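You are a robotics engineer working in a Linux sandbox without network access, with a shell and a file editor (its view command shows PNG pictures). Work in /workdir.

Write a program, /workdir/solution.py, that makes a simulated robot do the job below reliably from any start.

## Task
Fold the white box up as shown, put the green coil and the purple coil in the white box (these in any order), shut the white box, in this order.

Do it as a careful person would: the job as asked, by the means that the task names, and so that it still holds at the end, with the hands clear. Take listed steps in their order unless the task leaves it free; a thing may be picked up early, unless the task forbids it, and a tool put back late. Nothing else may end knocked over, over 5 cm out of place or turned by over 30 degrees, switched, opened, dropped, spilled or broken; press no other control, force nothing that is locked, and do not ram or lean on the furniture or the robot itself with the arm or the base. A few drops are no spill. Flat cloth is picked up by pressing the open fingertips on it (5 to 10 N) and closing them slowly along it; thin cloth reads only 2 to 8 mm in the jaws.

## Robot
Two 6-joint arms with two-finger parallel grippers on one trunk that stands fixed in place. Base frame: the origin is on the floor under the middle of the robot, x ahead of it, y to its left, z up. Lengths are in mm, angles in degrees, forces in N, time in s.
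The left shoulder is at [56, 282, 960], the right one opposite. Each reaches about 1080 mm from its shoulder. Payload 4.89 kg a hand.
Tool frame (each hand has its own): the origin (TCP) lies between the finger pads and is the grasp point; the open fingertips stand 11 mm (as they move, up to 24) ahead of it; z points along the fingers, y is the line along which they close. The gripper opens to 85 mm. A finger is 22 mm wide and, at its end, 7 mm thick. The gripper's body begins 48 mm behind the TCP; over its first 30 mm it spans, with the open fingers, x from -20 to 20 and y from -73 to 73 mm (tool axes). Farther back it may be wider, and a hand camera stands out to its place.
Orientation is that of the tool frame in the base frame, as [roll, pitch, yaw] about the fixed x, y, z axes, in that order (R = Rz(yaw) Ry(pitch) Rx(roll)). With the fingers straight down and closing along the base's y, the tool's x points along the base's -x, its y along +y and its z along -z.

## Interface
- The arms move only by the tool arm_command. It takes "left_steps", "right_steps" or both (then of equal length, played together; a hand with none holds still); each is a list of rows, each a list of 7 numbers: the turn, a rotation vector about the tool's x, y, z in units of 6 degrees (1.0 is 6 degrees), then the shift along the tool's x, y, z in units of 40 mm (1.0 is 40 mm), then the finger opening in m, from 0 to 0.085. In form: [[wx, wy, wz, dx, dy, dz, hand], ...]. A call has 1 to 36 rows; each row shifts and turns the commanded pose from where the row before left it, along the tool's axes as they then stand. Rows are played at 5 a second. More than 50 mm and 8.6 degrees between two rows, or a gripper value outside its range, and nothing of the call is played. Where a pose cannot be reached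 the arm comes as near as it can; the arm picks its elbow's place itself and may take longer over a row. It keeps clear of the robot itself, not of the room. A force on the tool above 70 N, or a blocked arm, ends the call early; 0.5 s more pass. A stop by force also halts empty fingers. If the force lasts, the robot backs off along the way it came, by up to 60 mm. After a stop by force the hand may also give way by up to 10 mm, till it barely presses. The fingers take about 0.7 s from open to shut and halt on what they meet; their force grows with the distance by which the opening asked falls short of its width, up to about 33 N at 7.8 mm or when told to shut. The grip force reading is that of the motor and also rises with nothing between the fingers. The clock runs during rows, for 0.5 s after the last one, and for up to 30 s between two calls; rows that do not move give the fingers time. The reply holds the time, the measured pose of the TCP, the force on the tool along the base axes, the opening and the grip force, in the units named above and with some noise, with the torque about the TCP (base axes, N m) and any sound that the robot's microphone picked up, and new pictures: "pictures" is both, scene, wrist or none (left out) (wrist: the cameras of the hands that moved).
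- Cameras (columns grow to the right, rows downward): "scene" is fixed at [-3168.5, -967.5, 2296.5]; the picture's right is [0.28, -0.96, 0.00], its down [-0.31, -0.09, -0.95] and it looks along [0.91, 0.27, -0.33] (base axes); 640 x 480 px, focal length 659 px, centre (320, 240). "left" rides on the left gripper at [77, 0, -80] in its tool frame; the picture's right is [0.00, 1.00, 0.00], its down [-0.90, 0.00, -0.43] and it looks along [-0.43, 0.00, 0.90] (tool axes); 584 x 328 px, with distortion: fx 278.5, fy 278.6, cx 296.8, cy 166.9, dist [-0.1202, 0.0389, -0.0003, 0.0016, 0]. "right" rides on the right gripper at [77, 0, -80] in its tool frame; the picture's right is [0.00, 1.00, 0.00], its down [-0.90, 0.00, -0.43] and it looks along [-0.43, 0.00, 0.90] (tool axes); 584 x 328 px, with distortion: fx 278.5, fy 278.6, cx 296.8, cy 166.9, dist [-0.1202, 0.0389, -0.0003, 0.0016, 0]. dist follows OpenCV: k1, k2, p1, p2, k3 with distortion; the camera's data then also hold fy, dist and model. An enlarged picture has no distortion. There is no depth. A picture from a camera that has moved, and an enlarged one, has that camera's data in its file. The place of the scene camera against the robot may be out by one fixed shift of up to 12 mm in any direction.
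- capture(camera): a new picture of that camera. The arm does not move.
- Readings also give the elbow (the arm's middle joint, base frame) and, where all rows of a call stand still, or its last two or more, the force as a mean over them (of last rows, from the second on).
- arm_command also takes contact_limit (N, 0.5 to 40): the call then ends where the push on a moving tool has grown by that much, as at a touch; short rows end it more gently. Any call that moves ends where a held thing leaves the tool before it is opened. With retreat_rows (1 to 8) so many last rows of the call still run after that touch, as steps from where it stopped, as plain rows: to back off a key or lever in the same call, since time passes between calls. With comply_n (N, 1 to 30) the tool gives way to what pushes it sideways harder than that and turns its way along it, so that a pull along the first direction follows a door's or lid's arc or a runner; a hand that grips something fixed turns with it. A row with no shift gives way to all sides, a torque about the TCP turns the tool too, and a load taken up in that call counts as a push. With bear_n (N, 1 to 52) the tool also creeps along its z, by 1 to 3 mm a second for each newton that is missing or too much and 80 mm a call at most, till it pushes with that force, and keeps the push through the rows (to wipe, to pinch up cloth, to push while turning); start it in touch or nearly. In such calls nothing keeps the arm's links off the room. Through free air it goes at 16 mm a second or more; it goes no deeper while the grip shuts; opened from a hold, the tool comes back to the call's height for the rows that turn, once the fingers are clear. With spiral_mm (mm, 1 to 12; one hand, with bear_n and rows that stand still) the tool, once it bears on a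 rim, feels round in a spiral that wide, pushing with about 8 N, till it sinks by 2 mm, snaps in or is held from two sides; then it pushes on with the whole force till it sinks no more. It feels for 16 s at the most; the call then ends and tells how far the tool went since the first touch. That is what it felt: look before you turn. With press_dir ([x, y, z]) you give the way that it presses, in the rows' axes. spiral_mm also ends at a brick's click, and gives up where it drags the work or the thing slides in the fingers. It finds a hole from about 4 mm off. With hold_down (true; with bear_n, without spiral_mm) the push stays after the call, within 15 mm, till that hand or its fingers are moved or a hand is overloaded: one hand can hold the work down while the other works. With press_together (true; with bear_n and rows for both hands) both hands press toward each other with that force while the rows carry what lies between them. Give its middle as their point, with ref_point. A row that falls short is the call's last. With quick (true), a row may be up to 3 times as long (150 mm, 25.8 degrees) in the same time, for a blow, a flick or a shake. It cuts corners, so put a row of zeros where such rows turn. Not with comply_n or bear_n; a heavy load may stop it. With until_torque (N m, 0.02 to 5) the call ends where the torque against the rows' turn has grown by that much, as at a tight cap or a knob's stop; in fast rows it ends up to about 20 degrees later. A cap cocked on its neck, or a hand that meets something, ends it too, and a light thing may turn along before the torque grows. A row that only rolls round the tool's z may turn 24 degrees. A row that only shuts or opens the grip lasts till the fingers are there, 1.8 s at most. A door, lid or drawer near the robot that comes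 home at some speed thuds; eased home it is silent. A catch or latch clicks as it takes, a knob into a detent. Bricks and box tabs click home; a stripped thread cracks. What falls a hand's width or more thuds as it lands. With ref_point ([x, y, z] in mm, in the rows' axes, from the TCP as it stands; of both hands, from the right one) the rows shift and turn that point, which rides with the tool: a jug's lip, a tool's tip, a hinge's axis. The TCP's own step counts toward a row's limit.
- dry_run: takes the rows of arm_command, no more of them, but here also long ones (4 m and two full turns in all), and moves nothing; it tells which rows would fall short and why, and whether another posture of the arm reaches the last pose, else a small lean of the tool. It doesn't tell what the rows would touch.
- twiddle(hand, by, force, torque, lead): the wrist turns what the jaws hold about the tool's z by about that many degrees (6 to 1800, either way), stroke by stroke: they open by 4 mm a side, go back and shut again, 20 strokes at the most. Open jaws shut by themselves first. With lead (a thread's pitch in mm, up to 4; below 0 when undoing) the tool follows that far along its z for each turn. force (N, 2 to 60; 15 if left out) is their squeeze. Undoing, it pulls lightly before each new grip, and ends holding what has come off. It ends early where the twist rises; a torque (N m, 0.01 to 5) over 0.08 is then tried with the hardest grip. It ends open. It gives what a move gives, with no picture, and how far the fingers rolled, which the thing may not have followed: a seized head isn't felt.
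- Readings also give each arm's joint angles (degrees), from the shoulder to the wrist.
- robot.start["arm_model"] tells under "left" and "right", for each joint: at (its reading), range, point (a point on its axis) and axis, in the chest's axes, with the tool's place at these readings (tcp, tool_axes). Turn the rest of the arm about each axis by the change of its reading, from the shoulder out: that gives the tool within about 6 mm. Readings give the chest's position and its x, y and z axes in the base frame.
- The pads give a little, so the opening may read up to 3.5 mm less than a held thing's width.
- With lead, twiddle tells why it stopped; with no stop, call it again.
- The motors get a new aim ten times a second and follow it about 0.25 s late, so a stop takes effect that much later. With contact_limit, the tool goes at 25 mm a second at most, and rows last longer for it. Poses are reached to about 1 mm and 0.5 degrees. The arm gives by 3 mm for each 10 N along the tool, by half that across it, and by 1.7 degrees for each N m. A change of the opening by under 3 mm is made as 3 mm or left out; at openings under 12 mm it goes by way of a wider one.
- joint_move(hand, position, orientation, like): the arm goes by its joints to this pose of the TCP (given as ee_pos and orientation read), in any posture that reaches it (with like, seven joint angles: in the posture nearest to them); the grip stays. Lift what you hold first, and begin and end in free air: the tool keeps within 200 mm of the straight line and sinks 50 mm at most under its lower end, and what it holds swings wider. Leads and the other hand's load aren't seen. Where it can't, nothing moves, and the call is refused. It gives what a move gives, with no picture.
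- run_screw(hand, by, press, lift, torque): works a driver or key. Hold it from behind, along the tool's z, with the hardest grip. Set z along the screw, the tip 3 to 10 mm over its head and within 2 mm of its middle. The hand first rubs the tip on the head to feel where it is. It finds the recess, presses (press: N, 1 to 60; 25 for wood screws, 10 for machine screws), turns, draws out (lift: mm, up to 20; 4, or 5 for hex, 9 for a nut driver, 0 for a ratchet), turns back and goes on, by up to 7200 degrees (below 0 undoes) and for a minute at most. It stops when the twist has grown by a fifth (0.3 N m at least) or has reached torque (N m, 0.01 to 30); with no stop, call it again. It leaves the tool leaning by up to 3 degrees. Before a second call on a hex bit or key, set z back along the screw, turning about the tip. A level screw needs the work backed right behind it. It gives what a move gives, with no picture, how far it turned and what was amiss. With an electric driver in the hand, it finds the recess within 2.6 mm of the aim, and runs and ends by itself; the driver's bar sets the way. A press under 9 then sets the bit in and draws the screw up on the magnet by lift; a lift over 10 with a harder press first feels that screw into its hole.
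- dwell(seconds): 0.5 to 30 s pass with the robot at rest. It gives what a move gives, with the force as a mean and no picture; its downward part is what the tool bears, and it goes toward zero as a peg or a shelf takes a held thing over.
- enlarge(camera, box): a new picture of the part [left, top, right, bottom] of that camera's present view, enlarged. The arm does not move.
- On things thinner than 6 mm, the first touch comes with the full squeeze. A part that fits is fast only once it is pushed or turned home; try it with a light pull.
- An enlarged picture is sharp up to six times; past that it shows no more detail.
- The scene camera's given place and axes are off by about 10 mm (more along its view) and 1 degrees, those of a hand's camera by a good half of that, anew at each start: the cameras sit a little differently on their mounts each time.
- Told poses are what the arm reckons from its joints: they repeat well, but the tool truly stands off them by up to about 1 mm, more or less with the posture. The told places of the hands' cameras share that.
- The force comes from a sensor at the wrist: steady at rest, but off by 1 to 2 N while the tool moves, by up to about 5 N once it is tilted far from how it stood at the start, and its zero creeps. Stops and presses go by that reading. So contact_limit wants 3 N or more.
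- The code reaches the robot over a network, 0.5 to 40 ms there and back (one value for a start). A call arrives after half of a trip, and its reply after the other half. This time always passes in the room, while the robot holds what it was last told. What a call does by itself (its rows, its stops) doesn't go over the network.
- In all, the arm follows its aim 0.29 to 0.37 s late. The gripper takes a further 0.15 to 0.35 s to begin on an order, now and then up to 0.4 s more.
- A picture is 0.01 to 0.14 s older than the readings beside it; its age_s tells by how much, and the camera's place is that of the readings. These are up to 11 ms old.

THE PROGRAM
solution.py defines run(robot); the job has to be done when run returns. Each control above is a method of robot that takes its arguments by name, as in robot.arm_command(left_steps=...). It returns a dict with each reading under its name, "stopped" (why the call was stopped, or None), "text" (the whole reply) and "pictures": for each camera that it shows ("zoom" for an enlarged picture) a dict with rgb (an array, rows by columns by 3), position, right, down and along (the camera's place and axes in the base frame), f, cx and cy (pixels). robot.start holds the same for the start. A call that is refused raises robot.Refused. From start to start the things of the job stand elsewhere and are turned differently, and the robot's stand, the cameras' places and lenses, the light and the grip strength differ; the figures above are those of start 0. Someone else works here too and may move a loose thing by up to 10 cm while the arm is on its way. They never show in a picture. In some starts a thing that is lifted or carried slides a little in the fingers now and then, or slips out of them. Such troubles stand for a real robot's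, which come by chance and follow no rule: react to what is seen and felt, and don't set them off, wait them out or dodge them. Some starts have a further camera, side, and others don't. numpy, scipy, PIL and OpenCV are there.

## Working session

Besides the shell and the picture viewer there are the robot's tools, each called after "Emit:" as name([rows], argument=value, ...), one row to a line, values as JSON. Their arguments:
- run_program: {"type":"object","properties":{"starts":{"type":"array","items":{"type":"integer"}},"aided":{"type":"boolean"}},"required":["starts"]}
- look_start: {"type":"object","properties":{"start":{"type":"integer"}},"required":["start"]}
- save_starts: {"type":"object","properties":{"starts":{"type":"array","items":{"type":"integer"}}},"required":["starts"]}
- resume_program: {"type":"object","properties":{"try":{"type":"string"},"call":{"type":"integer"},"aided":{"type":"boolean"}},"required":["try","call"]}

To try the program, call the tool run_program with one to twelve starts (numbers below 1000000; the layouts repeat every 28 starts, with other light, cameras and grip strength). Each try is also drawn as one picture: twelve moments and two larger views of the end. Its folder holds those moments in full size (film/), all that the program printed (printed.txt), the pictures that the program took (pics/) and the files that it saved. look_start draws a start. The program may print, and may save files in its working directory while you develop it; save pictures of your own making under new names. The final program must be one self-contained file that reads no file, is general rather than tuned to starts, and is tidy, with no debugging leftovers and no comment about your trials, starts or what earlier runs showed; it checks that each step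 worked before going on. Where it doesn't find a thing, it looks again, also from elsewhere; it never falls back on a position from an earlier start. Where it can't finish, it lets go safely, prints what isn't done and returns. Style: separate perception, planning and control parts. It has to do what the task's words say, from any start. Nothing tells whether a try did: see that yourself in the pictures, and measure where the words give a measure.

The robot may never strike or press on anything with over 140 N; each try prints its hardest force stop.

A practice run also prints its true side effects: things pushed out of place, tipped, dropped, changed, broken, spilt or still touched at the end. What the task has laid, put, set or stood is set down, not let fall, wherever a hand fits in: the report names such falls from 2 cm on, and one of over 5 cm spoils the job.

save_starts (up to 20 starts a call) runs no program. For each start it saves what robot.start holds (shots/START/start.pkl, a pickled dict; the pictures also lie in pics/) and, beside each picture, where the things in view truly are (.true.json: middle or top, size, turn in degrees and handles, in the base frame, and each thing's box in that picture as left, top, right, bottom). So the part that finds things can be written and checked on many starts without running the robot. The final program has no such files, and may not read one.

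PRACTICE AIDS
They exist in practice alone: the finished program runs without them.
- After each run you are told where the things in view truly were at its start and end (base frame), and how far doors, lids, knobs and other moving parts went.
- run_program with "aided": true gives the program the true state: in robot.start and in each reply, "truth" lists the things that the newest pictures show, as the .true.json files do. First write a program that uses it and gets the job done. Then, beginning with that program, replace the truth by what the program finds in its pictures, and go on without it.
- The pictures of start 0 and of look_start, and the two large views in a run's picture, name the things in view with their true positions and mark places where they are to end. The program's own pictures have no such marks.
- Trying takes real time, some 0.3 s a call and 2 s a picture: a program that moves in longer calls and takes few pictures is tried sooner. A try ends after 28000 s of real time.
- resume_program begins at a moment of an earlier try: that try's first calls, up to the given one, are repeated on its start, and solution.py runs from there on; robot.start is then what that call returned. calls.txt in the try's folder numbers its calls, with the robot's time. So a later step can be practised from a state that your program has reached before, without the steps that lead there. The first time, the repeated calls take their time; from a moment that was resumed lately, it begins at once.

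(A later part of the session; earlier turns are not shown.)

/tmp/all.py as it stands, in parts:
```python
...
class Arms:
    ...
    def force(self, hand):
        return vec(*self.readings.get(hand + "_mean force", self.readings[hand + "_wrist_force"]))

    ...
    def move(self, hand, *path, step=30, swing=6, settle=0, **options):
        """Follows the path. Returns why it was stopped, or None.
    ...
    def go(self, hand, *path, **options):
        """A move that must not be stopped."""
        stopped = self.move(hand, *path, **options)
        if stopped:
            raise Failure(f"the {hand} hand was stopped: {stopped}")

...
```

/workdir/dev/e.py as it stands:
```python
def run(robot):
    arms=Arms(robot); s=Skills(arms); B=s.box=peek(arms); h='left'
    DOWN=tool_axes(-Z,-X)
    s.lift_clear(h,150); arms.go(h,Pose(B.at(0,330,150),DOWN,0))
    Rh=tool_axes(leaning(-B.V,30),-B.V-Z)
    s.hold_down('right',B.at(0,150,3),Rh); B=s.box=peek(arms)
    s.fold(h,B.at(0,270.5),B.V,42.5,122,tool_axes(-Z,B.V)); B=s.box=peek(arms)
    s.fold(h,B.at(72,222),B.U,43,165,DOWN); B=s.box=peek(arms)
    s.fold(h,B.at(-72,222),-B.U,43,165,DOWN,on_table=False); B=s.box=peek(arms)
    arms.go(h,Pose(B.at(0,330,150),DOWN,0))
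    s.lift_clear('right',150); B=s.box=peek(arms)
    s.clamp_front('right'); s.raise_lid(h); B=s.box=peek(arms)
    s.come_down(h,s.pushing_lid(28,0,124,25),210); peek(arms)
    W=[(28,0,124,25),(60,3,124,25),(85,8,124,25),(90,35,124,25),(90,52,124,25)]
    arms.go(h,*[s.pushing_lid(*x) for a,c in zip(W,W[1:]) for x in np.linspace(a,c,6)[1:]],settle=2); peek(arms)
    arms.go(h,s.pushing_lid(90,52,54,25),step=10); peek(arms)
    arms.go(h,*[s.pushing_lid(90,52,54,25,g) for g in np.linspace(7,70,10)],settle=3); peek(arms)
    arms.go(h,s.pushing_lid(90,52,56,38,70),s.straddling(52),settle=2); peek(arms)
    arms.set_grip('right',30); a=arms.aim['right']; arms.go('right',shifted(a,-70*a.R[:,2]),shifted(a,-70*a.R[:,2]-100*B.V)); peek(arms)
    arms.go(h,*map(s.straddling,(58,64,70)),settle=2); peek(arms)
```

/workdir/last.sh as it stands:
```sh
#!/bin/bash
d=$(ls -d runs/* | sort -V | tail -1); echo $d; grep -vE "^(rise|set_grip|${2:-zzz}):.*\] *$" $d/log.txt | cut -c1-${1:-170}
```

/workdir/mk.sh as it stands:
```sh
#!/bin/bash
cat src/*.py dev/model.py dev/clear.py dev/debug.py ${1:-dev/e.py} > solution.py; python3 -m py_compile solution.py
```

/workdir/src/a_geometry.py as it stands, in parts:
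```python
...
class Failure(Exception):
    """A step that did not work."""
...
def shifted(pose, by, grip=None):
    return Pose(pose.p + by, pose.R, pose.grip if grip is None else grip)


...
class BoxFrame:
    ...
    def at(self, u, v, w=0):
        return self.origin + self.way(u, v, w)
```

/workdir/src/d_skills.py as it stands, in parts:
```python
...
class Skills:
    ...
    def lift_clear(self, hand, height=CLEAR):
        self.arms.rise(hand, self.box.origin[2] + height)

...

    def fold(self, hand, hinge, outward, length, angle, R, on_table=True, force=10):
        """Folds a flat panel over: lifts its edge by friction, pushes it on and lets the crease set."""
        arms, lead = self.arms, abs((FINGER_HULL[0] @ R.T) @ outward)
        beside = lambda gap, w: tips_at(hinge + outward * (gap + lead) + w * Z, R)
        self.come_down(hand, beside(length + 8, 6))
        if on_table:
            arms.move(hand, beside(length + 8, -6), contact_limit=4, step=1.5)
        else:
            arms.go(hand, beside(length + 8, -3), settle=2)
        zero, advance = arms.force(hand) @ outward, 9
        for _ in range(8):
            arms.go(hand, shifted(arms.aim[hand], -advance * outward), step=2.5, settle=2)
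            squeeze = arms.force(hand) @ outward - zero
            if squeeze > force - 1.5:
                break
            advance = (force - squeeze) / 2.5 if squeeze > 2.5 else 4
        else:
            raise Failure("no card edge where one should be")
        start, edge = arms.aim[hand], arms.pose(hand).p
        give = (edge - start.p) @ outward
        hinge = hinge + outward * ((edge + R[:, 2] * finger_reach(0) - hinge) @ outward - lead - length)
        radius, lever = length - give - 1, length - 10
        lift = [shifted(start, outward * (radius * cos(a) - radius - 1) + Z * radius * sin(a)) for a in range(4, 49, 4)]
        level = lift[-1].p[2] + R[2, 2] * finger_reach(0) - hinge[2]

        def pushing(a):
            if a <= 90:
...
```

```bash
cd /workdir && cat old/sk.py old/e.py; cat dev/clear.py dev/off.py dev/top.py
```

```text
HULL=np.array([(sx*x,sy*y,-z) for sx in(1,-1) for sy in(1,-1) for z in range(0,37,2) for x,y in((11,6.5),(8,np.interp(z,[0,4,8.5,30],[6.5,11,13,13.5])))])
def tiplen(g): return 11+57.15*(np.sqrt(1-(g/114.3-0.0924)**2)-0.759)
class Job:
    def __init__(s,robot):
        s.b=Bot(robot); s.robot=robot
    def locate(s,tag=''):
        b=s.b; b.look(tag=tag); t=b.th['white box']
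        s.c=A(t['centre'][0],t['centre'][1],740); s.B=rot(Z,t['yaw']); s.U,s.V=s.B[:,0],s.B[:,1]
    def P(s,u,v,w=0): return s.c+s.B@A(u,v,w)
    def D(s,u,v,w=0): return s.B@A(u,v,w)
    def mv(s,h,w,**k):
        st=s.b.go(**{h:w},**k)
        if st and 'held thing' in st: st=s.b.go(**{h:w[-1] if isinstance(w,list) else w},**k)
        return st
    def sync(s,h): s.b.cmd[h]=s.b.pose(h)
    def up(s,h,w=110):
        s.sync(h); p,R=s.b.cmd[h]; s.mv(h,(A(p[0],p[1],max(p[2],740+w)),R,None),tag='up'); s.sync(h)
    def park(s,h):
        s.up(h); sg=1 if h=='left' else -1
        s.mv(h,(A(s.c[0]-40,s.c[1]+sg*330,940),DOWN,None),tag='park')
    def hold(s,h,at,lean,deg,n=35,g=0):
        lean=unit(lean); z=-Z*np.cos(np.radians(deg))-lean*np.sin(np.radians(deg))
        y=np.cross(Z,lean); R=frame(z,y)
        if (R[:,0]@lean)<0: R=frame(z,-y)
        if abs(lean[0])<0.5: R=frame(z,lean); R=R if R[0,0]<0 else frame(z,-lean)
        s.up(h)
        T=A(0,0,tiplen(g))
        s.mv(h,[(at+90*Z-R@T,R,g),(at+16*Z-R@T,R,g)],tag='hover')
        s.mv(h,s.b.cmd[h]+(g,),tag='bear',bear_n=n,hold=8,hold_down=True,press_dir=[float(x) for x in R.T@-Z])
    def toolfor(s,h,e,tilt):
        away=A(-1,0.9 if h=='left' else -0.9,0)
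        z=-Z*np.cos(np.radians(tilt))-e*np.sin(np.radians(tilt))
        R=frame(z,e); sg=1
        if R[:,0]@away<0: R=frame(z,-e); sg=-1
        return R,sg
    def lift(s,h,H,e,L,table=True,N=15,top=52,g=34):
        b=s.b; R,sg=s.toolfor(h,e,5 if table else 20); T=A(0,sg*g/2,tiplen(g)); at=lambda p:(p-R@T,R,g)
        s.up(h)
        s.mv(h,[at(H+e*(L+8)+Z*90),at(H+e*(L+8)+Z*6)],tag='over')
        if table: s.mv(h,at(H+e*(L+8)-Z*6),tag='touch',contact_limit=4,step=1.5)
        else: s.mv(h,at(H+e*(L+8)-Z*4),tag='low')
        f0=b.force(h)@e
        d=10
        for i in range(8):
            s.mv(h,(b.cmd[h][0]-e*d,R,g),hold=2,step=2.5,tag='in')
            f=b.force(h)@e-f0
            if f>N-2: break
            d=(N-f)/3.0 if f>2.5 else 4
        p0=b.cmd[h][0]; squeeze=(b.pose(h)[0]-p0)@e
        Lr=L-squeeze-1
        s.mv(h,[(p0-e*(L-squeeze)+Lr*(e*np.cos(t)+Z*np.sin(t)),R,g) for t in np.radians(np.arange(4,top+1,4))],hold=2,tag='lift')
        s.mv(h,[(b.cmd[h][0]+e*14+Z*8,R,g)],tag='let go',step=4)
    def push(s,h,H,e,L,a0,a1,g=34,r=None,again=False,dwell=8):
        r=r or L-10
        R,sg=s.toolfor(h,e,0); T=A(0,sg*g/2,tiplen(g)); at=lambda p:(p-R@T,R,g)
        def pt(a):
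            t=np.radians(a)
            if a<=90: return H+e*(L*np.cos(t)+1.5*np.sin(t))+Z*max(3,1.5+L*np.sin(t)-(L-r))
            return H+e*(r*np.cos(t)+1.5*np.sin(t))+Z*(1.5+r*np.sin(t)-1.5*np.cos(t))
        if not again: s.mv(h,[at(H+e*(L+8)+Z*60),at(H+e*(L+8)+Z*4)],tag='behind')
        s.mv(h,[at(pt(a)) for a in np.linspace(a0,a1,int((a1-a0)/7))],hold=2,tag='push')
        if dwell: s.robot.dwell(seconds=dwell); s.b.look(tag='max')
        s.mv(h,[at(pt(a)) for a in np.linspace(a1,min(a1-70,85),8)]+[at(pt(55))],tag='ease')
    def ear(s,h,su,sv,a1,side=88):
        t=np.radians(side); ax=s.D(su*np.cos(t),0,np.sin(t)); n=s.D(-su*np.sin(t),0,np.cos(t))
        H=s.P(su*76.5,sv*73.2,1.5)
        e=s.V*sv
        def pt(a):
            t=np.radians(a); d=e*np.cos(t)+n*np.sin(t); m=e*np.sin(t)-n*np.cos(t)
            R=frame(-Z-m*np.interp(a,[60,120],[0,.14]),s.V); hull=HULL@R.T
            return (H+ax*13+d*42+m*(1.5+(-hull@m).max())-R[:,2]*24.5,R,0)
        s.up(h); p=pt(-45)
        s.mv(h,[(p[0]+70*Z,p[1],0),p],tag='by ear')
        s.mv(h,[pt(a) for a in np.linspace(-45,a1,22)],hold=2,tag='ear')
        s.mv(h,[pt(a) for a in np.linspace(a1,60,10)],tag='ease')
        s.up(h)
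    def chain(s,th,ps,r):
        d=lambda a: s.D(0,-np.cos(np.radians(a)),np.sin(np.radians(a)))
        return s.P(0,-76.5,1.5)+51.2*d(th)+6.8*d(th+ps/2)+r*d(th+ps)+1.5*d(th+ps-90), d(th+ps), d(th+ps-90)
    def raise_front(s,h):
        e=-s.V; g=34; lam=15
        R,sg=s.toolfor(h,e,lam); T=A(0,sg*g/2,tiplen(g)); at=lambda p:(p-R@T,R,g)
        def pt(th,ps):
            if th+ps<90-lam: p=s.chain(th,ps,50.4)[0]+R[:,2]*13; p[2]=max(p[2],744); return p
            return s.chain(th,ps,37.4)[0]
        s.mv(h,[at(s.P(0,-195,60)),at(s.P(0,-195,4))],tag='behind')
        s.mv(h,[at(pt(0,p)) for p in np.linspace(10,42,5)],hold=2,tag='raise'); s.b.look()
        for a,b_ in ((0,30),(30,60),(60,92)):
            s.mv(h,[at(pt(t,42)) for t in np.linspace(a,b_,7)],hold=2,tag='raise'); s.b.look()
        s.mv(h,[at(pt(92,p)) for p in np.linspace(42,60,5)],hold=2,tag='raise'); s.b.look()
        s.mv(h,[at(pt(t,p)) for t,p in np.linspace((92,60),(30,10),12)],tag='ease'); s.b.look()
        s.up(h,150)
    def roll(s,h,again=False):
        e=-s.V
        K=s.P(0,-78,30)
        def pose(th,ps,W=None):
            lam=min(35,(180-ps)/2); r=np.interp(ps,[90,150],[35,32])
            R,sg=s.toolfor(h,e,lam); inw=-sg*R[:,1]; z=R[:,2]
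            p,d,n=s.chain(th,ps,r)
            v=min((inw*y-z*k for y,k in((0,0),(6.5,0),(11,4),(13,8.5))),key=lambda q:q@n)
            tip=p-v
            W=W or max((tip-K)@s.V/(inw@s.V),0)
            return (tip-inw*W/2-z*tiplen(W),R,W)
        W0=pose(90,90)[2]; log('W0',W0)
        if again:
            p=pose(90,125); s.mv(h,[(p[0]+50*Z+20*e,p[1],p[2]),p],tag='behind')
        else:
            p=pose(22,5,W0)
            s.mv(h,[(p[0]+60*Z+30*e,p[1],W0),p],tag='behind')
            s.mv(h,[pose(t,p,W0) for t,p in np.linspace((22,5),(90,30),12)]+[pose(90,p,W0) for p in range(35,91,5)],hold=2,tag='roll90'); s.b.look()
        for a,b_ in ((90,110),(110,130),(130,150),(150,165),(165,176))[2*again:]:
            s.mv(h,[pose(90,p) for p in np.linspace(a,b_,6)[1:]],hold=2,tag='roll%d'%b_); s.b.look()
        p,R,W=pose(90,180)
        s.mv(h,(p,R,0),hold=5,tag='squeeze'); s.b.look()
        s.mv(h,(p,R,30),hold=5,tag='open'); s.b.look()
        s.up(h,150)
    def drag(s,h,goal,yaw=0,grip=(0,40)):
        b=s.b; g=85; R=s.B@DOWN; s.up(h)
        p=s.P(*grip,3+11)
        s.mv(h,[(p+80*Z,R,g),(p+6*Z,R,g)],tag='over')
        s.mv(h,(p+6*Z,R,g),bear_n=14,hold=4,tag='bear')
        B=rot(Z,yaw); q=A(*goal,0)+B@A(*grip,0); q[2]=b.cmd[h][0][2]
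        s.mv(h,(q,B@DOWN,g),bear_n=14,step=8,turn=2,tag='drag')
        s.up(h,60)
    def view(s,h,target,along,dist,xdir):
        along=unit(along); xd=unit(xdir-np.dot(xdir,along)*along)
        C=np.column_stack([xd,np.cross(along,xd),along]); a=unit([-.43,0,.9]); Ct=np.column_stack([unit([.9,0,.43]),Y,a])
        R=C@Ct.T; return (target-along*dist-R@A(77,0,-80),R,85)
    def zoom(s,h,P,half,name):
        c=s.robot.capture(camera=h)['pictures'][h]; d=P-A(*c['position']); x,y,z=d@A(*c['right']),d@A(*c['down']),d@A(*c['along'])
        r2=(x*x+y*y)/z/z; k=1-.12*r2+.039*r2*r2
        u,v=c['cx']+c['f']*x/z*k,c['cy']+c['f']*y/z*k; w=c['f']*half/z
        im=s.robot.enlarge(camera=h,box=[float(max(0,u-w)),float(max(0,v-w*.7)),float(min(583,u+w)),float(min(327,v+w*.7))])['pictures']['zoom']['rgb']
        cv2.imwrite(name+'.png',im[...,::-1])
    def fold(s,h,H,e,L,a1,table=True,N=13,g=34,dwell=8):
        b=s.b; R,sg=s.toolfor(h,e,5 if table else 12); T=A(0,sg*g/2,tiplen(g)); at=lambda p,R=R:(p-R@T,R,g)
        s.up(h)
        s.mv(h,[at(H+e*(L+8)+Z*90),at(H+e*(L+8)+Z*6)],tag='over')
        if table: s.mv(h,at(H+e*(L+8)-Z*6),tag='touch',contact_limit=4,step=1.5)
        else: s.mv(h,at(H+e*(L+8)-Z*4),tag='low')
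        f0=b.force(h)@e; d=9
        for i in range(8):
            s.mv(h,(b.cmd[h][0]-e*d,R,g),hold=2,step=2.5,tag='in')
            f=b.force(h)@e-f0
            if f>N-2: break
            d=(N-f)/3.0 if f>2.5 else 4
        p0=b.cmd[h][0]; squeeze=(b.pose(h)[0]-p0)@e
        Lr=L-squeeze-1; r=L-10; R0=s.toolfor(h,e,0)[0]
        W=[(p0-e*(L-squeeze)+Lr*(e*np.cos(t)+Z*np.sin(t)),R,g) for t in np.radians(np.arange(4,49,4))]
        z0=(W[-1][0]+R@T-H)[2]
        def pt(a):
            t=np.radians(a)
            if a<=90: return H+e*(L*np.cos(t)+1.5*np.sin(t))+Z*max(z0,1.5+L*np.sin(t)-(L-r))
            return H+e*(r*np.cos(t)+1.5*np.sin(t))+Z*(1.5+r*np.sin(t)-1.5*np.cos(t))
        s.mv(h,W+[at(pt(a),R0) for a in np.linspace(62,a1,14)],hold=2,tag='fold')
        if dwell: s.robot.dwell(seconds=dwell); s.b.look(tag='max')
        s.mv(h,[at(pt(a),R0) for a in np.linspace(a1,75,8)],tag='ease')
        s.up(h,90)
    def lidpt(s,bw,ld,r,n,u=0):
        d=lambda a: s.D(0,np.cos(np.radians(a)),np.sin(np.radians(a)))
        return s.P(u,76.5,1.5)+51.2*d(bw)+r*d(bw+ld)+n*d(bw+ld+90)
    def leanV(s,deg):
        t=np.radians(deg); z=-Z*np.cos(t)-s.V*np.sin(t); R=frame(z,s.U)
        return R if R[:,0]@(s.V*np.cos(t)-Z*np.sin(t))>0 else frame(z,-s.U)
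    def pinch_front(s,h,u=40,lean=0):
        t=np.radians(lean); R=frame(-Z*np.cos(t)+s.U*np.sin(t),s.V); at=lambda w,g:(s.P(u,-73.1,w)-R@A(0,0,24.5),R,g)
        s.up(h); s.mv(h,[at(110,30),at(18,30)],tag='over'); s.mv(h,at(18,0),hold=5,tag='pinch')
    def raise_lid(s,h):
        def pose(bw,g,back=0):
            R=s.leanV(55-bw); return (s.lidpt(bw,0,85,22,-69)-R[:,2]*(12+back),R,g)
        s.up(h); p=pose(0,24,50)
        s.mv(h,[(p[0]+50*Z,p[1],24),p,pose(0,24)],tag='over'); s.mv(h,pose(0,0),hold=5,tag='pinch'); s.b.look()
        for a in (0,30,60):
            s.mv(h,[pose(t,0) for t in np.linspace(a,a+30,6)[1:]],hold=2,tag='raise'); s.b.look()
        s.robot.dwell(seconds=6)
        s.mv(h,[pose(t,0) for t in np.linspace(90,55,6)[1:]],hold=2,tag='ease'); s.b.look()
        s.mv(h,pose(55,24),hold=4,tag='open'); s.mv(h,pose(55,24,60),tag='off'); s.b.look()
    def lidtool(s,bw,ld,r,u=0):
        R=s.leanV(np.clip(108-bw-ld,0,60)); n=s.lidpt(bw,ld,0,-1)-s.lidpt(bw,ld,0,0); hull=HULL@R.T; k=(hull@n).argmin()
        q=hull[k]-s.U*(hull[k]@s.U)
        return (s.lidpt(bw,ld,r,-1.5,u)-q-R[:,2]*24.5,R,0)
def run(robot):
    j=Job(robot); j.locate(); s=j; b=j.b; h='left'
    s.fold(h,s.P(-72,228,0),-s.U,43,165,table=False); b.look()
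    s.up('right',130); s.locate()
    s.pinch_front('right'); b.look()
    s.raise_lid(h)
    p=s.lidtool(40,0,60)
    s.mv(h,[(s.P(-69,330,230),s.leanV(20),0),(s.P(0,340,110),p[1],0),p],tag='behind'); b.look()
    for a,c in(((40,0),(65,5)),((65,5),(90,20))):
        s.mv(h,[s.lidtool(*x,60) for x in np.linspace(a,c,6)[1:]],hold=2,tag='lid'); b.look()
def hand_pts(g):
    P=[]; tl=finger_reach(g)
    for sy in(1,-1):
        for z in np.arange(tl-7,tl-44,-9):
            for x in(-4,4): P.append((x,sy*(g/2+6.5),z,7.5))
        a=A(sy*(g/2+12),tl-45); c=A(sy*(53+g*.13),-62-g*.3); d=A(sy*(25+g*.42),tl-47)
        for t in np.linspace(0,1,7):
            for q in(a+(A(sy*13,-70)-a)*t,d+(c-d)*t):
                for x in(-10,10): P.append((x,q[0],q[1],10))
    for y in(-24,0,24):
        for z in(-68,-85): P.append((0,y,z,21))
    for z in np.arange(-125,-255,-15): P.append((0,0,z,40))
    for z in(-105,):
        for x,y in((0,18),(0,-18),(18,0),(-18,0)): P.append((x,y,z,21))
    P+=[(83,0,-95,20),(60,0,-110,9),(48,0,-117,9),(-42,0,-95,20),(-42,0,-110,20)]
    return np.array(P,float)
class Kin:
    def __init__(s,m,chest):
        s.m=m; s.ix=[0,1,3,4,5,6]; s.q0=np.array(m['at'])[s.ix]; s.pt=np.array(m['point'])[s.ix]+chest; s.ax=np.array(m['axis'])[s.ix]
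        s.p0=np.array(m['tcp'])+chest; s.R0=np.array(m['tool_axes']).T; s.rng=np.array(m['range'])[s.ix]; s.q=s.q0.copy()
    def fk(s,q):
        R=np.eye(3); t=np.zeros(3); pts=[]; axs=[]
        for i in range(6):
            p=R@s.pt[i]+t; a=R@s.ax[i]; pts.append(p); axs.append(a); Q=rot(a,q[i]-s.q0[i]); R=Q@R; t=Q@(t-p)+p
        return R@s.p0+t,R@s.R0,np.array(pts),np.array(axs)
    def ik(s,p,R):
        q=s.q.copy()
        for it in range(80):
            pp,RR,pts,axs=s.fk(q); e=np.r_[p-pp,200*Rot.from_matrix(R@RR.T).as_rotvec()]
            if np.linalg.norm(e)<.3: break
            J=np.vstack([np.cross(axs,pp-pts).T,200*axs.T]); d=np.degrees(J.T@np.linalg.solve(J@J.T+100*np.eye(6),e))
            q=np.clip(q+d*min(1,15/np.abs(d).max()),s.rng[:,0],s.rng[:,1])
        s.q=q; return q,np.linalg.norm(e)
    def spheres(s,p,R,g):
        q,err=s.ik(p,R); _,_,pts,axs=s.fk(q); H=hand_pts(g); S=[np.c_[p+H[:,:3]@R.T,H[:,3]]]; w=p-242*R[:,2]
        seg=lambda a,b,r: np.c_[np.linspace(a,b,max(2,int(np.linalg.norm(a-b)/20))),np.full(max(2,int(np.linalg.norm(a-b)/20)),r)]
        S+=[seg(w-15*R[:,2],w,42),seg(w,pts[4]+15*unit(pts[4]-w),42),seg(pts[4],pts[3],42),seg(pts[3],pts[2],45)]
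        return np.vstack(S),err
def gap(a,b):
    D=np.linalg.norm(a[:,None,:3]-b[None,:,:3],axis=2)-a[:,None,3]-b[None,:,3]; i,k=np.unravel_index(D.argmin(),D.shape); return D.min(),i,k
import glob,os
_o=os.getcwd(); 
_src=''.join(open(f).read() for f in sorted(glob.glob('/workdir/src/*.py'))+['/workdir/dev/model.py','/workdir/dev/clear.py','/workdir/dev/debug.py'])
os.chdir('/tmp'); exec(compile(_src,'/tmp/all.py','exec')); open('/tmp/all.py','w').write(_src); os.chdir(_o)
_m=pickle.loads(bytes.fromhex(MODEL))
for h in HANDS: KIN[h]=Kin(_m[h],vec(0,0,960))
np.set_printoptions(precision=1,suppress=True,linewidth=150)
import cv2, json, numpy as np, pickle
def proj(c,P):
    d=P-np.array(c['position']); x=d@c['right'];y=d@c['down'];z=d@c['along']
    bad=z<10; z=np.where(bad,1,z)
    x=x/z;y=y/z
    if 'dist' in c:
        k1,k2,p1,p2,k3=c['dist'];r=x*x+y*y;s=1+k1*r+k2*r*r
        x,y=x*s+2*p1*x*y+p2*(r+2*x*x),y*s+p1*(r+2*y*y)+2*p2*x*y
        bad|=r>3
    return np.where(bad,-1,x*c['f']+c['cx']),y*c.get('fy',c['f'])+c['cy']
if __name__=='__main__':
    T=[]
    for s in range(28):
        d=pickle.load(open(f'shots/{s}/start.pkl','rb'))
        Y,X=np.meshgrid(np.arange(800,-500,-3.),np.arange(1200,450,-3.))
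        P=np.stack([X,Y,740+0*X],-1); o=np.zeros(X.shape+(3,),np.uint8)
        for cam in ('left','right'):
            c=d['pictures'][cam]; u,v=proj(c,P)
            o=np.maximum(o,cv2.remap(c['rgb'][...,::-1].copy(),u.astype('f4'),v.astype('f4'),cv2.INTER_LINEAR))
        for x in range(500,1200,100): cv2.line(o,(0,(1200-x)//3),(o.shape[1] if x==600 else 8,(1200-x)//3),(255,255,0))
        cv2.line(o,(800//3,0),(800//3,o.shape[0]),(255,255,0))
        cv2.putText(o,str(s),(5,20),0,.7,(0,255,255),2); T.append(o)
    cv2.imwrite('pics/a.png',np.vstack([np.hstack(T[i:i+4]) for i in range(0,28,4)]))
```

```bash
cd /workdir && cat old/lib.py; ls runs runs/044_start2 runs/044_start2/*/ | head -120
```

```text
import numpy as np, cv2, json
from scipy.spatial.transform import Rotation as Rot
A=lambda *a: np.array(a,float)
def unit(v): v=np.asarray(v,float); return v/np.linalg.norm(v)
def rot(axis,deg): return Rot.from_rotvec(unit(axis)*np.radians(deg)).as_matrix()
X,Y,Z=np.eye(3)
DOWN=np.diag([-1.,1,-1])
def frame(z,y):
    z=unit(z); y=unit(np.asarray(y,float)-np.dot(y,z)*z); return np.column_stack([np.cross(y,z),y,z])
LOG=open('log.txt','w')
def log(*a):
    print(*a,file=LOG); LOG.flush()
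def f1(v): return np.round(np.asarray(v,float),1).tolist()
class Bot:
    def __init__(s,robot):
        s.robot=robot; s.r=robot.start; s.g={h:min(.085,max(0,s.r[h+'_opening']/1000)) for h in('left','right')}
        s.cmd={h:s.pose(h) for h in s.g}; s.th={}; s.take(s.r); s.n=0
        import pickle; m=s.r.get('arm_model') or pickle.loads(bytes.fromhex(MODEL)); s.kin={h:Kin(m[h],A(0,0,960)) for h in s.g}
    def take(s,r):
        for t in r.get('truth') or []: s.th[t['name']]=t
    def pose(s,h): return np.array(s.r[h+'_ee_pos'],float),Rot.from_euler('xyz',s.r[h+'_orientation'],degrees=True).as_matrix()
    def force(s,h): return np.array(s.r[h+'_wrist_force'])
    def go(s,left=None,right=None,step=30,turn=6,hold=0,tag='',**kw):
        """left/right: list of (p,R,g) waypoints, same length"""
        W={h:w for h,w in(('left',left),('right',right)) if w is not None}
        W={h:([w] if isinstance(w,tuple) else w) for h,w in W.items()}
        rows={h:[] for h in W}; cur={h:s.cmd[h] for h in W}
        for k in range(len(next(iter(W.values())))):
            n=1
            for h in W:
                p,R,g=W[h][k]; p0,R0=cur[h]
                n=max(n,np.linalg.norm(p-p0)/step,np.degrees(Rot.from_matrix(R0.T@R).magnitude())/turn)
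            n=int(np.ceil(n-1e-6))
            for h in W:
                p,R1,g=W[h][k]; p0,R=cur[h]; rv=Rot.from_matrix(R.T@R1).as_rotvec()/n
                if g is not None: s.g[h]=g/1000
                for i in range(n):
                    rows[h].append([float(x) for x in list(np.degrees(rv)/6)+list(R.T@(p-p0)/n/40)+[s.g[h]]]); R=R@Rot.from_rotvec(rv).as_matrix()
                cur[h]=(np.array(p,float),R1)
        for h in W: rows[h]+=[[0.]*6+[s.g[h]]]*hold
        N=len(rows[h]); c={h:s.pose(h) if h not in W else s.cmd[h] for h in s.g}; worst=1e9; G={h:s.r[h+'_opening'] for h in s.g}; miss=0
        for i in range(N):
            for h in W:
                p,R=c[h]; r=rows[h][i]; c[h]=(p+R@A(*r[3:6])*40,R@Rot.from_rotvec(np.radians(A(*r[:3])*6)).as_matrix()); G[h]=r[6]*1000
            if i%2==0 or i==N-1:
                S={h:s.kin[h].spheres(*c[h],G[h]) for h in s.g}; worst=min(worst,gap(S['left'][0],S['right'][0])[0]); miss=max(miss,*[S[h][1] for h in W])
        if worst<25 or miss>2: log('   !! gap %.0f miss %.0f'%(worst,miss),tag)
        if worst<3: raise SystemExit
        if kw.pop('dry',False):
            r=s.robot.dry_run(**{h+'_steps':rows[h][:36] for h in W}); log('DRY',tag,r['text'][:500].replace('\n',' / ')); return r
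        for i in range(0,N,36):
            k=dict(kw)
            if i+36<N: k.pop('pictures',None)
            s.r=s.robot.arm_command(**{h+'_steps':rows[h][i:i+36] for h in W},**k); s.take(s.r)
            if s.r['stopped']: break
        for h in W: s.cmd[h]=s.pose(h) if (s.r['stopped'] or 'bear_n' in kw or 'comply_n' in kw) else cur[h]
        s.show(tag,W)
        return s.r['stopped']
    def show(s,tag,W):
        extra=[l for l in s.r['text'].split('\n') if l.split(':')[0] not in s.r and not l.startswith(('head','left joints allow','right joints allow','truth'))]
        log(tag,'t=%.0f'%s.r['time'],*['%s p%s e%s F%s o%.1f'%(h[0].upper(),f1(s.pose(h)[0]),f1(s.pose(h)[0]-s.cmd[h][0]),f1(s.force(h)),s.r[h+'_opening']) for h in W],*['| oF%s'%f1(s.force(h)) for h in s.g if h not in W],(s.r['stopped'] or '')[:70],*[e[:200] for e in extra],*[k+'='+str(s.r[k]) for k in s.r if 'sound' in k or 'heard' in k])
    def look(s,cam='scene',tag='',only=None):
        r=s.robot.capture(camera=cam); s.take(r)
        b=s.th.get('white box',{})
        ab=lambda n:''.join(w[0] for w in n.split()[2:]).replace('l','L',1) if n.endswith(' lid') else ''.join(w[0] for w in n.split()[2:])
        an={ab(t['name']):t['now'] for t in r.get('truth') or [] if 'now' in t}
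        order='ls rs lfe rfe lbe rbe fw wt iw bw L llw rlw lf'.split()
        log('  LOOK',tag,'%d,%d,%d y%d t%d'%(*b.get('centre'),b.get('yaw'),b.get('tilt')),' '.join(('%s%.1f' if k in('fw','wt','iw','ls','rs') else '%s%.0f')%(k,an[k]) for k in order if abs(an.get(k,0))>2))
        return r
    def box(s):
        t=s.th['white box']; c=np.array(t['centre'],float); c[2]=740
        num=den=0
        ref={'lid flap':(0,291.5),'lid':(0,199.2)}
        a=np.radians(t['yaw'])
        return c,rot(Z,t['yaw'])
MODEL='800495ad060000000000007d94288c046c656674947d94288c026174945d942847bff4f5c28f5c28f647401d3d70a3d70a3d470000000000000000474059870a3d70a3d747405b5c28f5c28f5c47405683333333333347bff547ae147ae148658c0572616e6765945d94285d942847c065400000000000474065400000000000655d942847c057c0000000000047405c000000000000655d9428470000000000000000470000000000000000655d9428474000000000000000474064800000000000655d942847c050800000000000474071100000000000655d942847c065400000000000474065400000000000655d942847c065e00000000000474065e0000000000065658c05706f696e74945d94285d942847404e00000000000047407a400000000000470000000000000000655d942847404f99999999999a474071a00000000000470000000000000000655d942847404f99999999999a474071a00000000000470000000000000000655d942847405c8ccccccccccd474079e3333333333347407a580000000000655d942847407e3ccccccccccd47407a6b3333333333474072333333333333655d942847407e6b33333333334740727ccccccccccd474072333333333333655d9428474082566666666666474072a1999999999a474067e6666666666665658c0461786973945d94285d942847000000000000000047000000000000000047bff0000000000000655d942847bf977318fc504817473feffd8adab9f55a470000000000000000655d9428470000000000000000470000000000000000470000000000000000655d942847bf977318fc504817473feffd8adab9f55a470000000000000000655d9428473f977318fc50481747bfeffd8adab9f55a470000000000000000655d9428473feffd8adab9f55a473f977318fc504817473f3a36e2eb1c432d655d942847bf33a92a3055326147bf4a36e2eb1c432d473ff000000000000065658c06736c69646573945d942889898989898989658c03746370945d9428474082566666666666474072a3333333333347404899999999999a658c09746f6f6c5f61786573945d94285d942847bff0000000000000473f33a92a3055326147bf33a92a30553261655d9428473f33a92a30553261473ff0000000000000473f4a36e2eb1c432d655d9428473f33a92a30553261473f4a36e2eb1c432d47bff00000000000006565758c057269676874947d942868035d94284740270f5c28f5c28f474008147ae147ae14470000000000000000474058e147ae147ae14740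59a47ae147ae144740567eb851eb851f47402723d70a3d70a46568055d94285d942847c065400000000000474065400000000000655d942847c057c0000000000047405c000000000000655d9428470000000000000000470000000000000000655d9428474000000000000000474064800000000000655d942847c050800000000000474071100000000000655d942847c065400000000000474065400000000000655d942847c065e00000000000474065e000000000006565680e5d94285d942847404e00000000000047c07a400000000000470000000000000000655d942847404033333333333347c071cccccccccccd470000000000000000655d942847404033333333333347c071cccccccccccd470000000000000000655d942847405420000000000047c0798b333333333347407a866666666666655d942847407c76666666666647c074c3333333333347407534cccccccccd655d942847407ae0000000000047c069f6666666666647407534cccccccccd655d942847408080cccccccccd47c06776666666666647406deccccccccccd656568175d94285d9428470000000000000000470000000000000000473ff0000000000000655d942847bfc99652bd3c3611473fef5a858793dd98470000000000000000655d9428470000000000000000470000000000000000470000000000000000655d942847bfc99652bd3c3611473fef5a858793dd98470000000000000000655d9428473fc99652bd3c361147bfef5a858793dd98470000000000000000655d942847bfef5a858793dd9847bfc99652bd3c361147bf46f0068db8bac7655d9428473f43a92a30553261473f40624dd2f1a9fc47bff0000000000000656568205d9428898989898989896568225d942847408081999999999a47c06773333333333347405859999999999a6568245d94285d942847bff0000000000000473f43a92a3055326147bf43a92a30553261655d9428473f43a92a30553261473ff0000000000000473f40624dd2f1a9fc655d9428473f43a92a30553261473f40624dd2f1a9fc47bff0000000000000656575752e'
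runs:
003_start2
004_start2
005_start2
006_start2
007_start15
008_start2
009_start2
010_start2
011_start2
012_start2
013_start2
014_start2
015_start2
016_start2
017_start2
018_start2
019_start2
020_start2
021_start2
022_start2
023_start2
024_start2
025_start2
026_start2
027_start2
028_start2
029_start2
030_start2
031_start2
032_start2
033_start2
034_start2
035_start2
036_start2
037_start2
038_start2
039_start2
040_start2
041_start2
042_start2
043_start2
044_start2

runs/044_start2:
calls.txt
film
film.png
log.txt
pics
printed.txt
solution.py

runs/044_start2/film/:
00_305s.png
01_318s.png
02_344s.png
03_372s.png
04_399s.png
05_403s.png
06_425s.png
07_440s.png
08_447s.png
09_458s.png
10_464s.png
11_466s.png

runs/044_start2/pics/:
234_left.json
234_left.png
235_scene.json
235_scene.png
241_scene.json
241_scene.png
250_scene.json
250_scene.png
253_scene.json
253_scene.png
262_scene.json
262_scene.png
265_scene.json
265_scene.png
274_scene.json
274_scene.png
277_scene.json
277_scene.png
281_scene.json
281_scene.png
290_scene.json
290_scene.png
292_scene.json
292_scene.png
297_scene.json
297_scene.png
298_scene.json
298_scene.png
302_scene.json
302_scene.png
304_scene.json
304_scene.png
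306_scene.json
306_scene.png
308_scene.json
308_scene.png
310_scene.json
310_scene.png
313_scene.json
313_scene.png
315_scene.json
315_scene.png
```

```bash
cd /workdir && sed -i 's/on_table=True, force=10/on_table=True, force=15/' src/d_skills.py && ./mk.sh && tail -5 runs/044_start2/calls.txt && grep -n "capture" runs/044_start2/calls.txt | tail -22 | cut -c1-60
```

```text
262 461.9 s arm_command
263 464.0 s arm_command
264 464.0 s capture
265 465.7 s arm_command
266 465.8 s capture
186:186 303.4 s capture
188:188 305.5 s capture
189:189 305.6 s capture
195:195 318.0 s capture
203:203 343.7 s capture
206:206 347.4 s capture
214:214 372.4 s capture
217:217 376.0 s capture
225:225 398.9 s capture
228:228 402.6 s capture
232:232 406.9 s capture
241:241 424.6 s capture
243:243 428.4 s capture
248:248 440.5 s capture
249:249 440.5 s capture
253:253 447.1 s capture
255:255 452.3 s capture
257:257 454.4 s capture
259:259 457.8 s capture
261:261 459.9 s capture
264:264 464.0 s capture
266:266 465.8 s capture
```

Emit:
resume_program(try="036_start2", call=188, aided=true)

```text
start 2: the program ran to its end; ended at 470 s after 81 calls; force stops 0; side effects: none; picture: runs/045_start2/film.png
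truly, at the start (base frame, mm): white box middle [804.0, 107.0, 741.0], turned -2.0 degrees; coil middle [717.0, -217.0, 752.0], turned 16.0 degrees; white box inside top [804.0, 109.0, 743.0], turned -2.0 degrees; coil middle [910.0, -164.0, 752.0], turned 82.0 degrees; white box left lid wing middle [720.0, 312.0, 741.0], turned to 0.0 degrees (shut 90.0, open 0.0); white box left back ear middle [706.0, 212.0, 741.0], turned to 0.0 degrees (shut 90.0, open 0.0); white box left side middle [702.0, 111.0, 741.0], turned to -0.0 degrees (shut 90.0, open 0.0); white box lid middle [812.0, 306.0, 741.0], turned to 0.0 degrees (shut 90.0, open 0.0); white box back wall middle [808.0, 209.0, 741.0], turned to -0.0 degrees (shut 90.0, open 0.0); white box lid flap middle [815.0, 398.0, 741.0], turned to 0.0 degrees (shut 90.0, open 0.0); white box left front ear middle [699.0, 8.0, 741.0], turned to -0.0 degrees (shut 90.0, open 0.0); white box right lid wing middle [903.0, 306.0, 741.0], turned to 0.0 degrees (shut 90.0, open 0.0); white box right back ear middle [910.0, 205.0, 741.0], turned to 0.0 degrees (shut 90.0, open 0.0); white box inner wall middle [798.0, -53.0, 741.0], turned to 0.0 degrees (shut 90.0, open 0.0); white box wall top middle [799.0, -24.0, 741.0], turned to -0.0 degrees (shut 90.0, open 0.0)
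truly, at the end (base frame, mm): white box middle [674.0, 79.0, 742.0], turned -2.0 degrees; coil middle [717.0, -217.0, 752.0], turned 16.0 degrees; white box inside top [674.0, 81.0, 743.0], turned -2.0 degrees; coil middle [910.0, -164.0, 752.0], turned 82.0 degrees; white box left back ear middle [629.0, 157.0, 766.0], turned to 83.6 degrees (shut 90.0, open 0.0); white box right back ear middle [724.0, 154.0, 766.0], turned to 83.1 degrees (shut 90.0, open 0.0); white box back wall middle [678.0, 181.0, 741.0], turned to -0.0 degrees (shut 90.0, open 0.0); white box left side middle [599.0, 82.0, 767.0], turned to 91.4 degrees (shut 90.0, open 0.0); white box right side middle [750.0, 77.0, 767.0], turned to 91.2 degrees (shut 90.0, open 0.0); white box left front ear middle [625.0, 7.0, 766.0], turned to 89.6 degrees (shut 90.0, open 0.0); white box wall top middle [672.0, 6.0, 792.0], turned to 91.1 degrees (shut 90.0, open 0.0); white box inner wall middle [672.0, 9.0, 767.0], turned to 88.1 degrees (shut 90.0, open 0.0); white box front wall middle [672.0, 2.0, 767.0], turned to 89.5 degrees (shut 90.0, open 0.0); white box lid middle [681.0, 278.0, 741.0], turned to 0.0 degrees (shut 90.0, open 0.0); white box left lid wing middle [611.0, 284.0, 761.0], turned to 96.8 degrees (shut 90.0, open 0.0); white box right lid wing middle [772.0, 279.0, 743.0], turned to 5.1 degrees (shut 90.0, open 0.0)
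truly, parts that move: white box left lid wing turns from 90 (shut) to 0 (open) degrees: 0 at the start, -0.1 to 162.6 on the way, 96.8 at the end; white box left back ear turns from 90 (shut) to 0 (open) degrees: 0 at the start, 0 to 83.6 on the way, 83.6 at the end; white box left side turns from 90 (shut) to 0 (open) degrees: -0 at the start, -0 to 91.4 on the way, 91.4 at the end; white box lid turns from 90 (shut) to 0 (open) degrees: 0 at the start, 0 to 0.1 on the way, 0 at the end; white box back wall turns from 90 (shut) to 0 (open) degrees: -0 at the start, -0.1 to -0 on the way, -0 at the end; white box lid flap turns from 90 (shut) to 0 (open) degrees: 0 at the start, 0 to 119.6 on the way, 70 at the end; white box left front ear turns from 90 (shut) to 0 (open) degrees: -0 at the start, -0 to 89.6 on the way, 89.6 at the end; white box right lid wing turns from 90 (shut) to 0 (open) degrees: 0 at the start, 0 to 5.1 on the way, 5.1 at the end
```

```bash
cd /workdir && ./last.sh 170 "come_down" | sed 's/ls91 rs91 lbe8. rbe8. fw90//'
```

```text
runs/045_start2
  LOOK  674,80,742 y-1 t0  wt93 iw86
run:428 t=310 L p[680.3,410.2,889.5] e[0.5,0.3,-0.5] F[0.1,0.1,0.3] o0.0 | oF[0.1,0.1,0.2]  
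press:216 t=318 R p[676.3,217.7,768.5] e[-0.1,-0.0,-9.7] F[-6.8,-5.3,22.5] o0.0 | oF[0.1,0.1,0.4]  
  LOOK  674,80,742 y-1 t0  wt93 iw86
fold:260 t=326 L p[680.7,411.1,764.8] e[0.0,0.0,0.0] F[-0.1,0.8,1.6] o0.0 | oF[-9.8,-6.7,35.9] stopped in row 6 (left hand): the force on the tool changed  
fold:265 t=328 L p[680.5,404.4,765.0] e[-0.0,2.3,0.2] F[0.7,6.2,1.1] o0.0 | oF[-10.0,-6.8,35.9]  
fold:265 t=329 L p[680.5,404.1,765.1] e[0.0,5.8,0.3] F[1.0,14.9,0.7] o0.0 | oF[-10.1,-7.2,36.0]  
fold:284 t=335 L p[678.6,346.9,794.7] e[-0.0,1.2,0.3] F[0.9,2.7,1.8] o0.0 | oF[-9.6,-7.0,35.6]  
  LOOK max 674,80,742 y-2 t0  wt93 iw86 lf120
fold:287 t=346 L p[678.8,374.8,797.2] e[-0.3,0.7,0.1] F[0.2,0.5,0.5] o0.0 | oF[-9.2,-6.8,35.8]  
  LOOK  674,80,742 y-2 t0  wt93 iw86 lf70
fold:260 t=355 L p[816.2,295.5,765.1] e[0.0,0.0,0.0] F[0.2,0.8,1.3] o0.0 | oF[-8.8,-6.3,35.9] stopped in row 7 (left hand): the force on the tool changed  
fold:265 t=356 L p[806.8,296.0,765.2] e[-0.4,0.2,0.1] F[0.6,0.4,0.8] o0.0 | oF[-8.9,-6.6,35.7]  
fold:265 t=358 L p[805.4,296.7,766.1] e[2.2,0.7,1.0] F[7.5,0.1,0.2] o0.0 | oF[-9.2,-6.7,35.8]  
fold:265 t=360 L p[804.9,297.2,767.3] e[4.8,1.1,2.2] F[15.2,2.0,0.0] o0.0 | oF[-9.4,-6.2,36.1]  
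fold:284 t=365 L p[729.9,300.3,776.2] e[-0.6,0.1,0.2] F[0.3,0.4,0.6] o0.0 | oF[-8.8,-5.3,35.9]  
  LOOK max 675,80,742 y-1 t0  wt93 iw86 rlw5 lf70
fold:287 t=376 L p[774.4,298.4,798.1] e[-0.1,-0.2,0.5] F[-0.1,0.7,0.3] o0.0 | oF[-8.3,-4.5,35.7]  
  LOOK  675,80,742 y-1 t0  wt93 iw86 rlw5 lf70
fold:262 t=383 L p[544.8,304.4,761.4] e[0.0,0.1,-0.1] F[0.3,0.5,0.8] o0.0 | oF[-8.3,-4.9,35.5]  
fold:265 t=384 L p[553.2,304.2,761.2] e[-0.6,0.1,-0.3] F[-2.4,1.2,0.9] o0.0 | oF[-8.2,-4.8,35.4]  
fold:265 t=386 L p[555.1,305.0,761.1] e[-3.6,0.9,-0.4] F[-11.6,3.4,4.8] o0.0 | oF[-4.5,-3.8,34.5]  
fold:265 t=387 L p[556.4,305.4,761.3] e[-3.5,1.4,-0.2] F[-13.1,3.0,5.5] o0.0 | oF[-2.6,-3.5,34.1]  
fold:265 t=389 L p[556.4,305.4,761.3] e[-4.1,1.4,-0.2] F[-13.1,3.1,5.5] o0.0 | oF[-2.5,-3.5,34.1]  
fold:265 t=390 L p[556.9,305.5,761.3] e[-4.2,1.5,-0.2] F[-14.3,5.2,5.8] o0.0 | oF[-1.6,-3.5,34.0]  
fold:284 t=396 L p[632.3,302.9,777.1] e[0.9,0.1,1.1] F[-0.7,-0.3,4.0] o0.0 | oF[2.3,-3.5,33.8]  
  LOOK max 676,80,742 y-3 t0  wt93 iw86 llw163 rlw5
fold:287 t=407 L p[588.0,304.0,797.6] e[0.7,0.4,0.0] F[0.3,0.6,0.5] o0.0 | oF[2.2,-3.7,33.9]  
  LOOK  676,80,742 y-3 t0  wt93 iw86 llw97 rlw5 lf70
run:434 t=410 L p[693.7,410.1,890.5] e[0.4,0.6,0.5] F[0.0,0.5,0.3] o0.0 | oF[2.0,-4.1,33.8]  
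  LOOK  675,79,742 y-2 t0  wt93 iw86 llw97 rlw5 lf70
raise_lid:314 t=427 L p[749.4,297.3,772.3] e[-1.7,-1.1,1.3] F[1.2,0.0,-1.3] o26.0 | oF[-0.7,2.3,0.8]  
  LOOK  675,79,742 y-2 t0  wt93 iw88 llw97 rlw5 lf70
raise_lid:316 t=433 L p[743.2,122.9,888.3] e[-1.8,-0.7,1.4] F[0.7,1.0,2.5] o0.0 | oF[-1.0,2.7,1.4]  
  LOOK  674,79,742 y-2 t0  wt93 iw88 llw97 rlw5
raise_lid:318 t=442 L p[746.0,227.8,870.8] e[-2.6,-0.6,1.5] F[0.7,1.0,0.1] o0.0 | oF[-1.3,2.0,1.2]  
raise_lid:320 t=445 L p[741.1,230.8,940.3] e[-2.2,-0.5,1.3] F[0.6,1.1,0.2] o26.0 | oF[-1.0,2.3,0.9]  
  LOOK  674,79,742 y-2 t0  wt93 iw88 llw97 rlw5 lf70
  LOOK  674,79,742 y-2 t0  wt93 iw88 llw97 rlw5 lf70
  LOOK  674,79,742 y-2 t0  wt93 iw88 llw97 rlw5 lf70
run:439 t=457 L p[673.7,70.1,893.5] e[0.0,0.1,-0.1] F[0.4,0.6,-0.7] o0.0 | oF[-1.1,2.2,1.1]  
  LOOK  674,79,742 y-2 t0  wt93 iw88 llw97 rlw5 lf70
run:440 t=459 L p[675.7,124.8,851.2] e[0.1,-0.3,0.7] F[0.7,0.7,-0.6] o0.0 | oF[-1.0,2.2,1.2]  
  LOOK  674,79,742 y-2 t0  wt93 iw88 llw97 rlw5 lf70
run:441 t=462 L p[675.8,153.0,829.0] e[-0.8,-0.4,0.6] F[0.3,0.7,-0.6] o69.9 | oF[-1.1,2.2,0.9]  
  LOOK  674,79,742 y-2 t0  wt93 iw88 llw97 rlw5 lf70
run:442 t=464 L p[675.7,146.1,816.6] e[-0.6,-0.0,1.1] F[0.8,0.1,-1.3] o69.9 | oF[-1.1,2.2,0.9]  
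  LOOK  674,79,742 y-2 t0  wt93 iw88 llw97 rlw5 lf70
run:443 t=468 R p[569.2,-90.9,833.8] e[0.6,-0.4,0.0] F[-1.0,2.4,0.7] o30.4 | oF[1.0,0.2,-1.6]  
  LOOK  674,79,742 y-2 t0  wt91 iw88 llw97 rlw5 lf70
run:444 t=470 L p[676.1,136.4,811.8] e[0.1,-0.2,0.8] F[0.8,1.1,-1.4] o69.9 | oF[-0.9,2.6,0.8]  
  LOOK  674,79,742 y-2 t0  wt91 iw88 llw97 rlw5 lf70
```

```bash
cd /workdir && python3 - <<'E'
import re
s=open('src/d_skills.py').read()
old=s[s.index("        zero, advance = arms.force(hand) @ outward, 9"):s.index("        start, edge = arms.aim[hand]")]
new='''        zero = arms.force(hand) @ outward
        if not arms.move(hand, shifted(arms.aim[hand], -20 * outward), contact_limit=4, step=2):
            raise Failure("no card edge where one should be")
        sag = 0.45 * (outward @ X) + 0.1  # a push along x also makes the arm give upward
        for _ in range(4):
            missing = force - (arms.force(hand) @ outward - zero)
            if missing < 2:
                break
            arms.go(hand, shifted(arms.aim[hand], -missing / 2.6 * (outward + sag * Z)), step=2.5, settle=2)
'''
s=s.replace(old,new).replace('force=15','force=14')
open('src/d_skills.py','w').write(s)
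e=open('dev/e.py').read()
a=e.index("    s.lift_clear(h,150)"); b=e.index("    s.fold(h,B.at(72,222)")
open('dev/e.py','w').write(e)
E
./mk.sh
```

```text
(no output)
```

Emit:
resume_program(try="036_start2", call=188, aided=true)

```text
start 2: the program ran to its end; ended at 469 s after 81 calls; force stops 0; side effects: strap box lid is still touched; picture: runs/046_start2/film.png
truly, at the start (base frame, mm): white box middle [804.0, 107.0, 741.0], turned -2.0 degrees; coil middle [717.0, -217.0, 752.0], turned 16.0 degrees; white box inside top [804.0, 109.0, 743.0], turned -2.0 degrees; coil middle [910.0, -164.0, 752.0], turned 82.0 degrees; white box left lid wing middle [720.0, 312.0, 741.0], turned to 0.0 degrees (shut 90.0, open 0.0); white box left back ear middle [706.0, 212.0, 741.0], turned to 0.0 degrees (shut 90.0, open 0.0); white box left side middle [702.0, 111.0, 741.0], turned to -0.0 degrees (shut 90.0, open 0.0); white box lid middle [812.0, 306.0, 741.0], turned to 0.0 degrees (shut 90.0, open 0.0); white box back wall middle [808.0, 209.0, 741.0], turned to -0.0 degrees (shut 90.0, open 0.0); white box lid flap middle [815.0, 398.0, 741.0], turned to 0.0 degrees (shut 90.0, open 0.0); white box left front ear middle [699.0, 8.0, 741.0], turned to -0.0 degrees (shut 90.0, open 0.0); white box right lid wing middle [903.0, 306.0, 741.0], turned to 0.0 degrees (shut 90.0, open 0.0); white box right back ear middle [910.0, 205.0, 741.0], turned to 0.0 degrees (shut 90.0, open 0.0); white box inner wall middle [798.0, -53.0, 741.0], turned to 0.0 degrees (shut 90.0, open 0.0); white box wall top middle [799.0, -24.0, 741.0], turned to -0.0 degrees (shut 90.0, open 0.0)
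truly, at the end (base frame, mm): white box middle [676.0, 71.0, 741.0], turned -2.0 degrees; coil middle [717.0, -217.0, 752.0], turned 16.0 degrees; white box inside top [676.0, 73.0, 743.0], turned -2.0 degrees; coil middle [910.0, -164.0, 752.0], turned 82.0 degrees; white box lid middle [676.0, 83.0, 823.0], turned to 64.3 degrees (shut 90.0, open 0.0); white box right back ear middle [727.0, 143.0, 767.0], turned to 90.0 degrees (shut 90.0, open 0.0); white box left lid wing middle [606.0, 75.0, 807.0], turned to 96.9 degrees (shut 90.0, open 0.0); white box right lid wing middle [745.0, 69.0, 807.0], turned to 97.1 degrees (shut 90.0, open 0.0); white box left side middle [599.0, 75.0, 767.0], turned to 90.0 degrees (shut 90.0, open 0.0); white box right side middle [752.0, 68.0, 767.0], turned to 89.8 degrees (shut 90.0, open 0.0); white box left front ear middle [626.0, 0.0, 767.0], turned to 89.6 degrees (shut 90.0, open 0.0); white box lid flap middle [673.0, 4.0, 838.0], turned to 71.0 degrees (shut 90.0, open 0.0); white box wall top middle [673.0, -2.0, 792.0], turned to 90.7 degrees (shut 90.0, open 0.0); white box inner wall middle [673.0, 2.0, 767.0], turned to 88.5 degrees (shut 90.0, open 0.0); white box front wall middle [673.0, -5.0, 767.0], turned to 89.4 degrees (shut 90.0, open 0.0); leaflet middle [1068.0, 89.0, 873.0], turned -92.0 degrees
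truly, parts that move: white box left lid wing turns from 90 (shut) to 0 (open) degrees: 0 at the start, 0 to 162.9 on the way, 96.9 at the end; white box left back ear turns from 90 (shut) to 0 (open) degrees: 0 at the start, 0 to 90 on the way, 90 at the end; white box left side turns from 90 (shut) to 0 (open) degrees: -0 at the start, -0 to 91.4 on the way, 90 at the end; white box lid turns from 90 (shut) to 0 (open) degrees: 0 at the start, -0.2 to 64.3 on the way, 64.3 at the end; white box back wall turns from 90 (shut) to 0 (open) degrees: -0 at the start, -0.1 to 90.5 on the way, 90.5 at the end; white box lid flap turns from 90 (shut) to 0 (open) degrees: 0 at the start, 0 to 121.1 on the way, 71 at the end; white box left front ear turns from 90 (shut) to 0 (open) degrees: -0 at the start, -0 to 89.6 on the way, 89.6 at the end; white box right lid wing turns from 90 (shut) to 0 (open) degrees: 0 at the start, 0 to 163.3 on the way, 97.1 at the end
```

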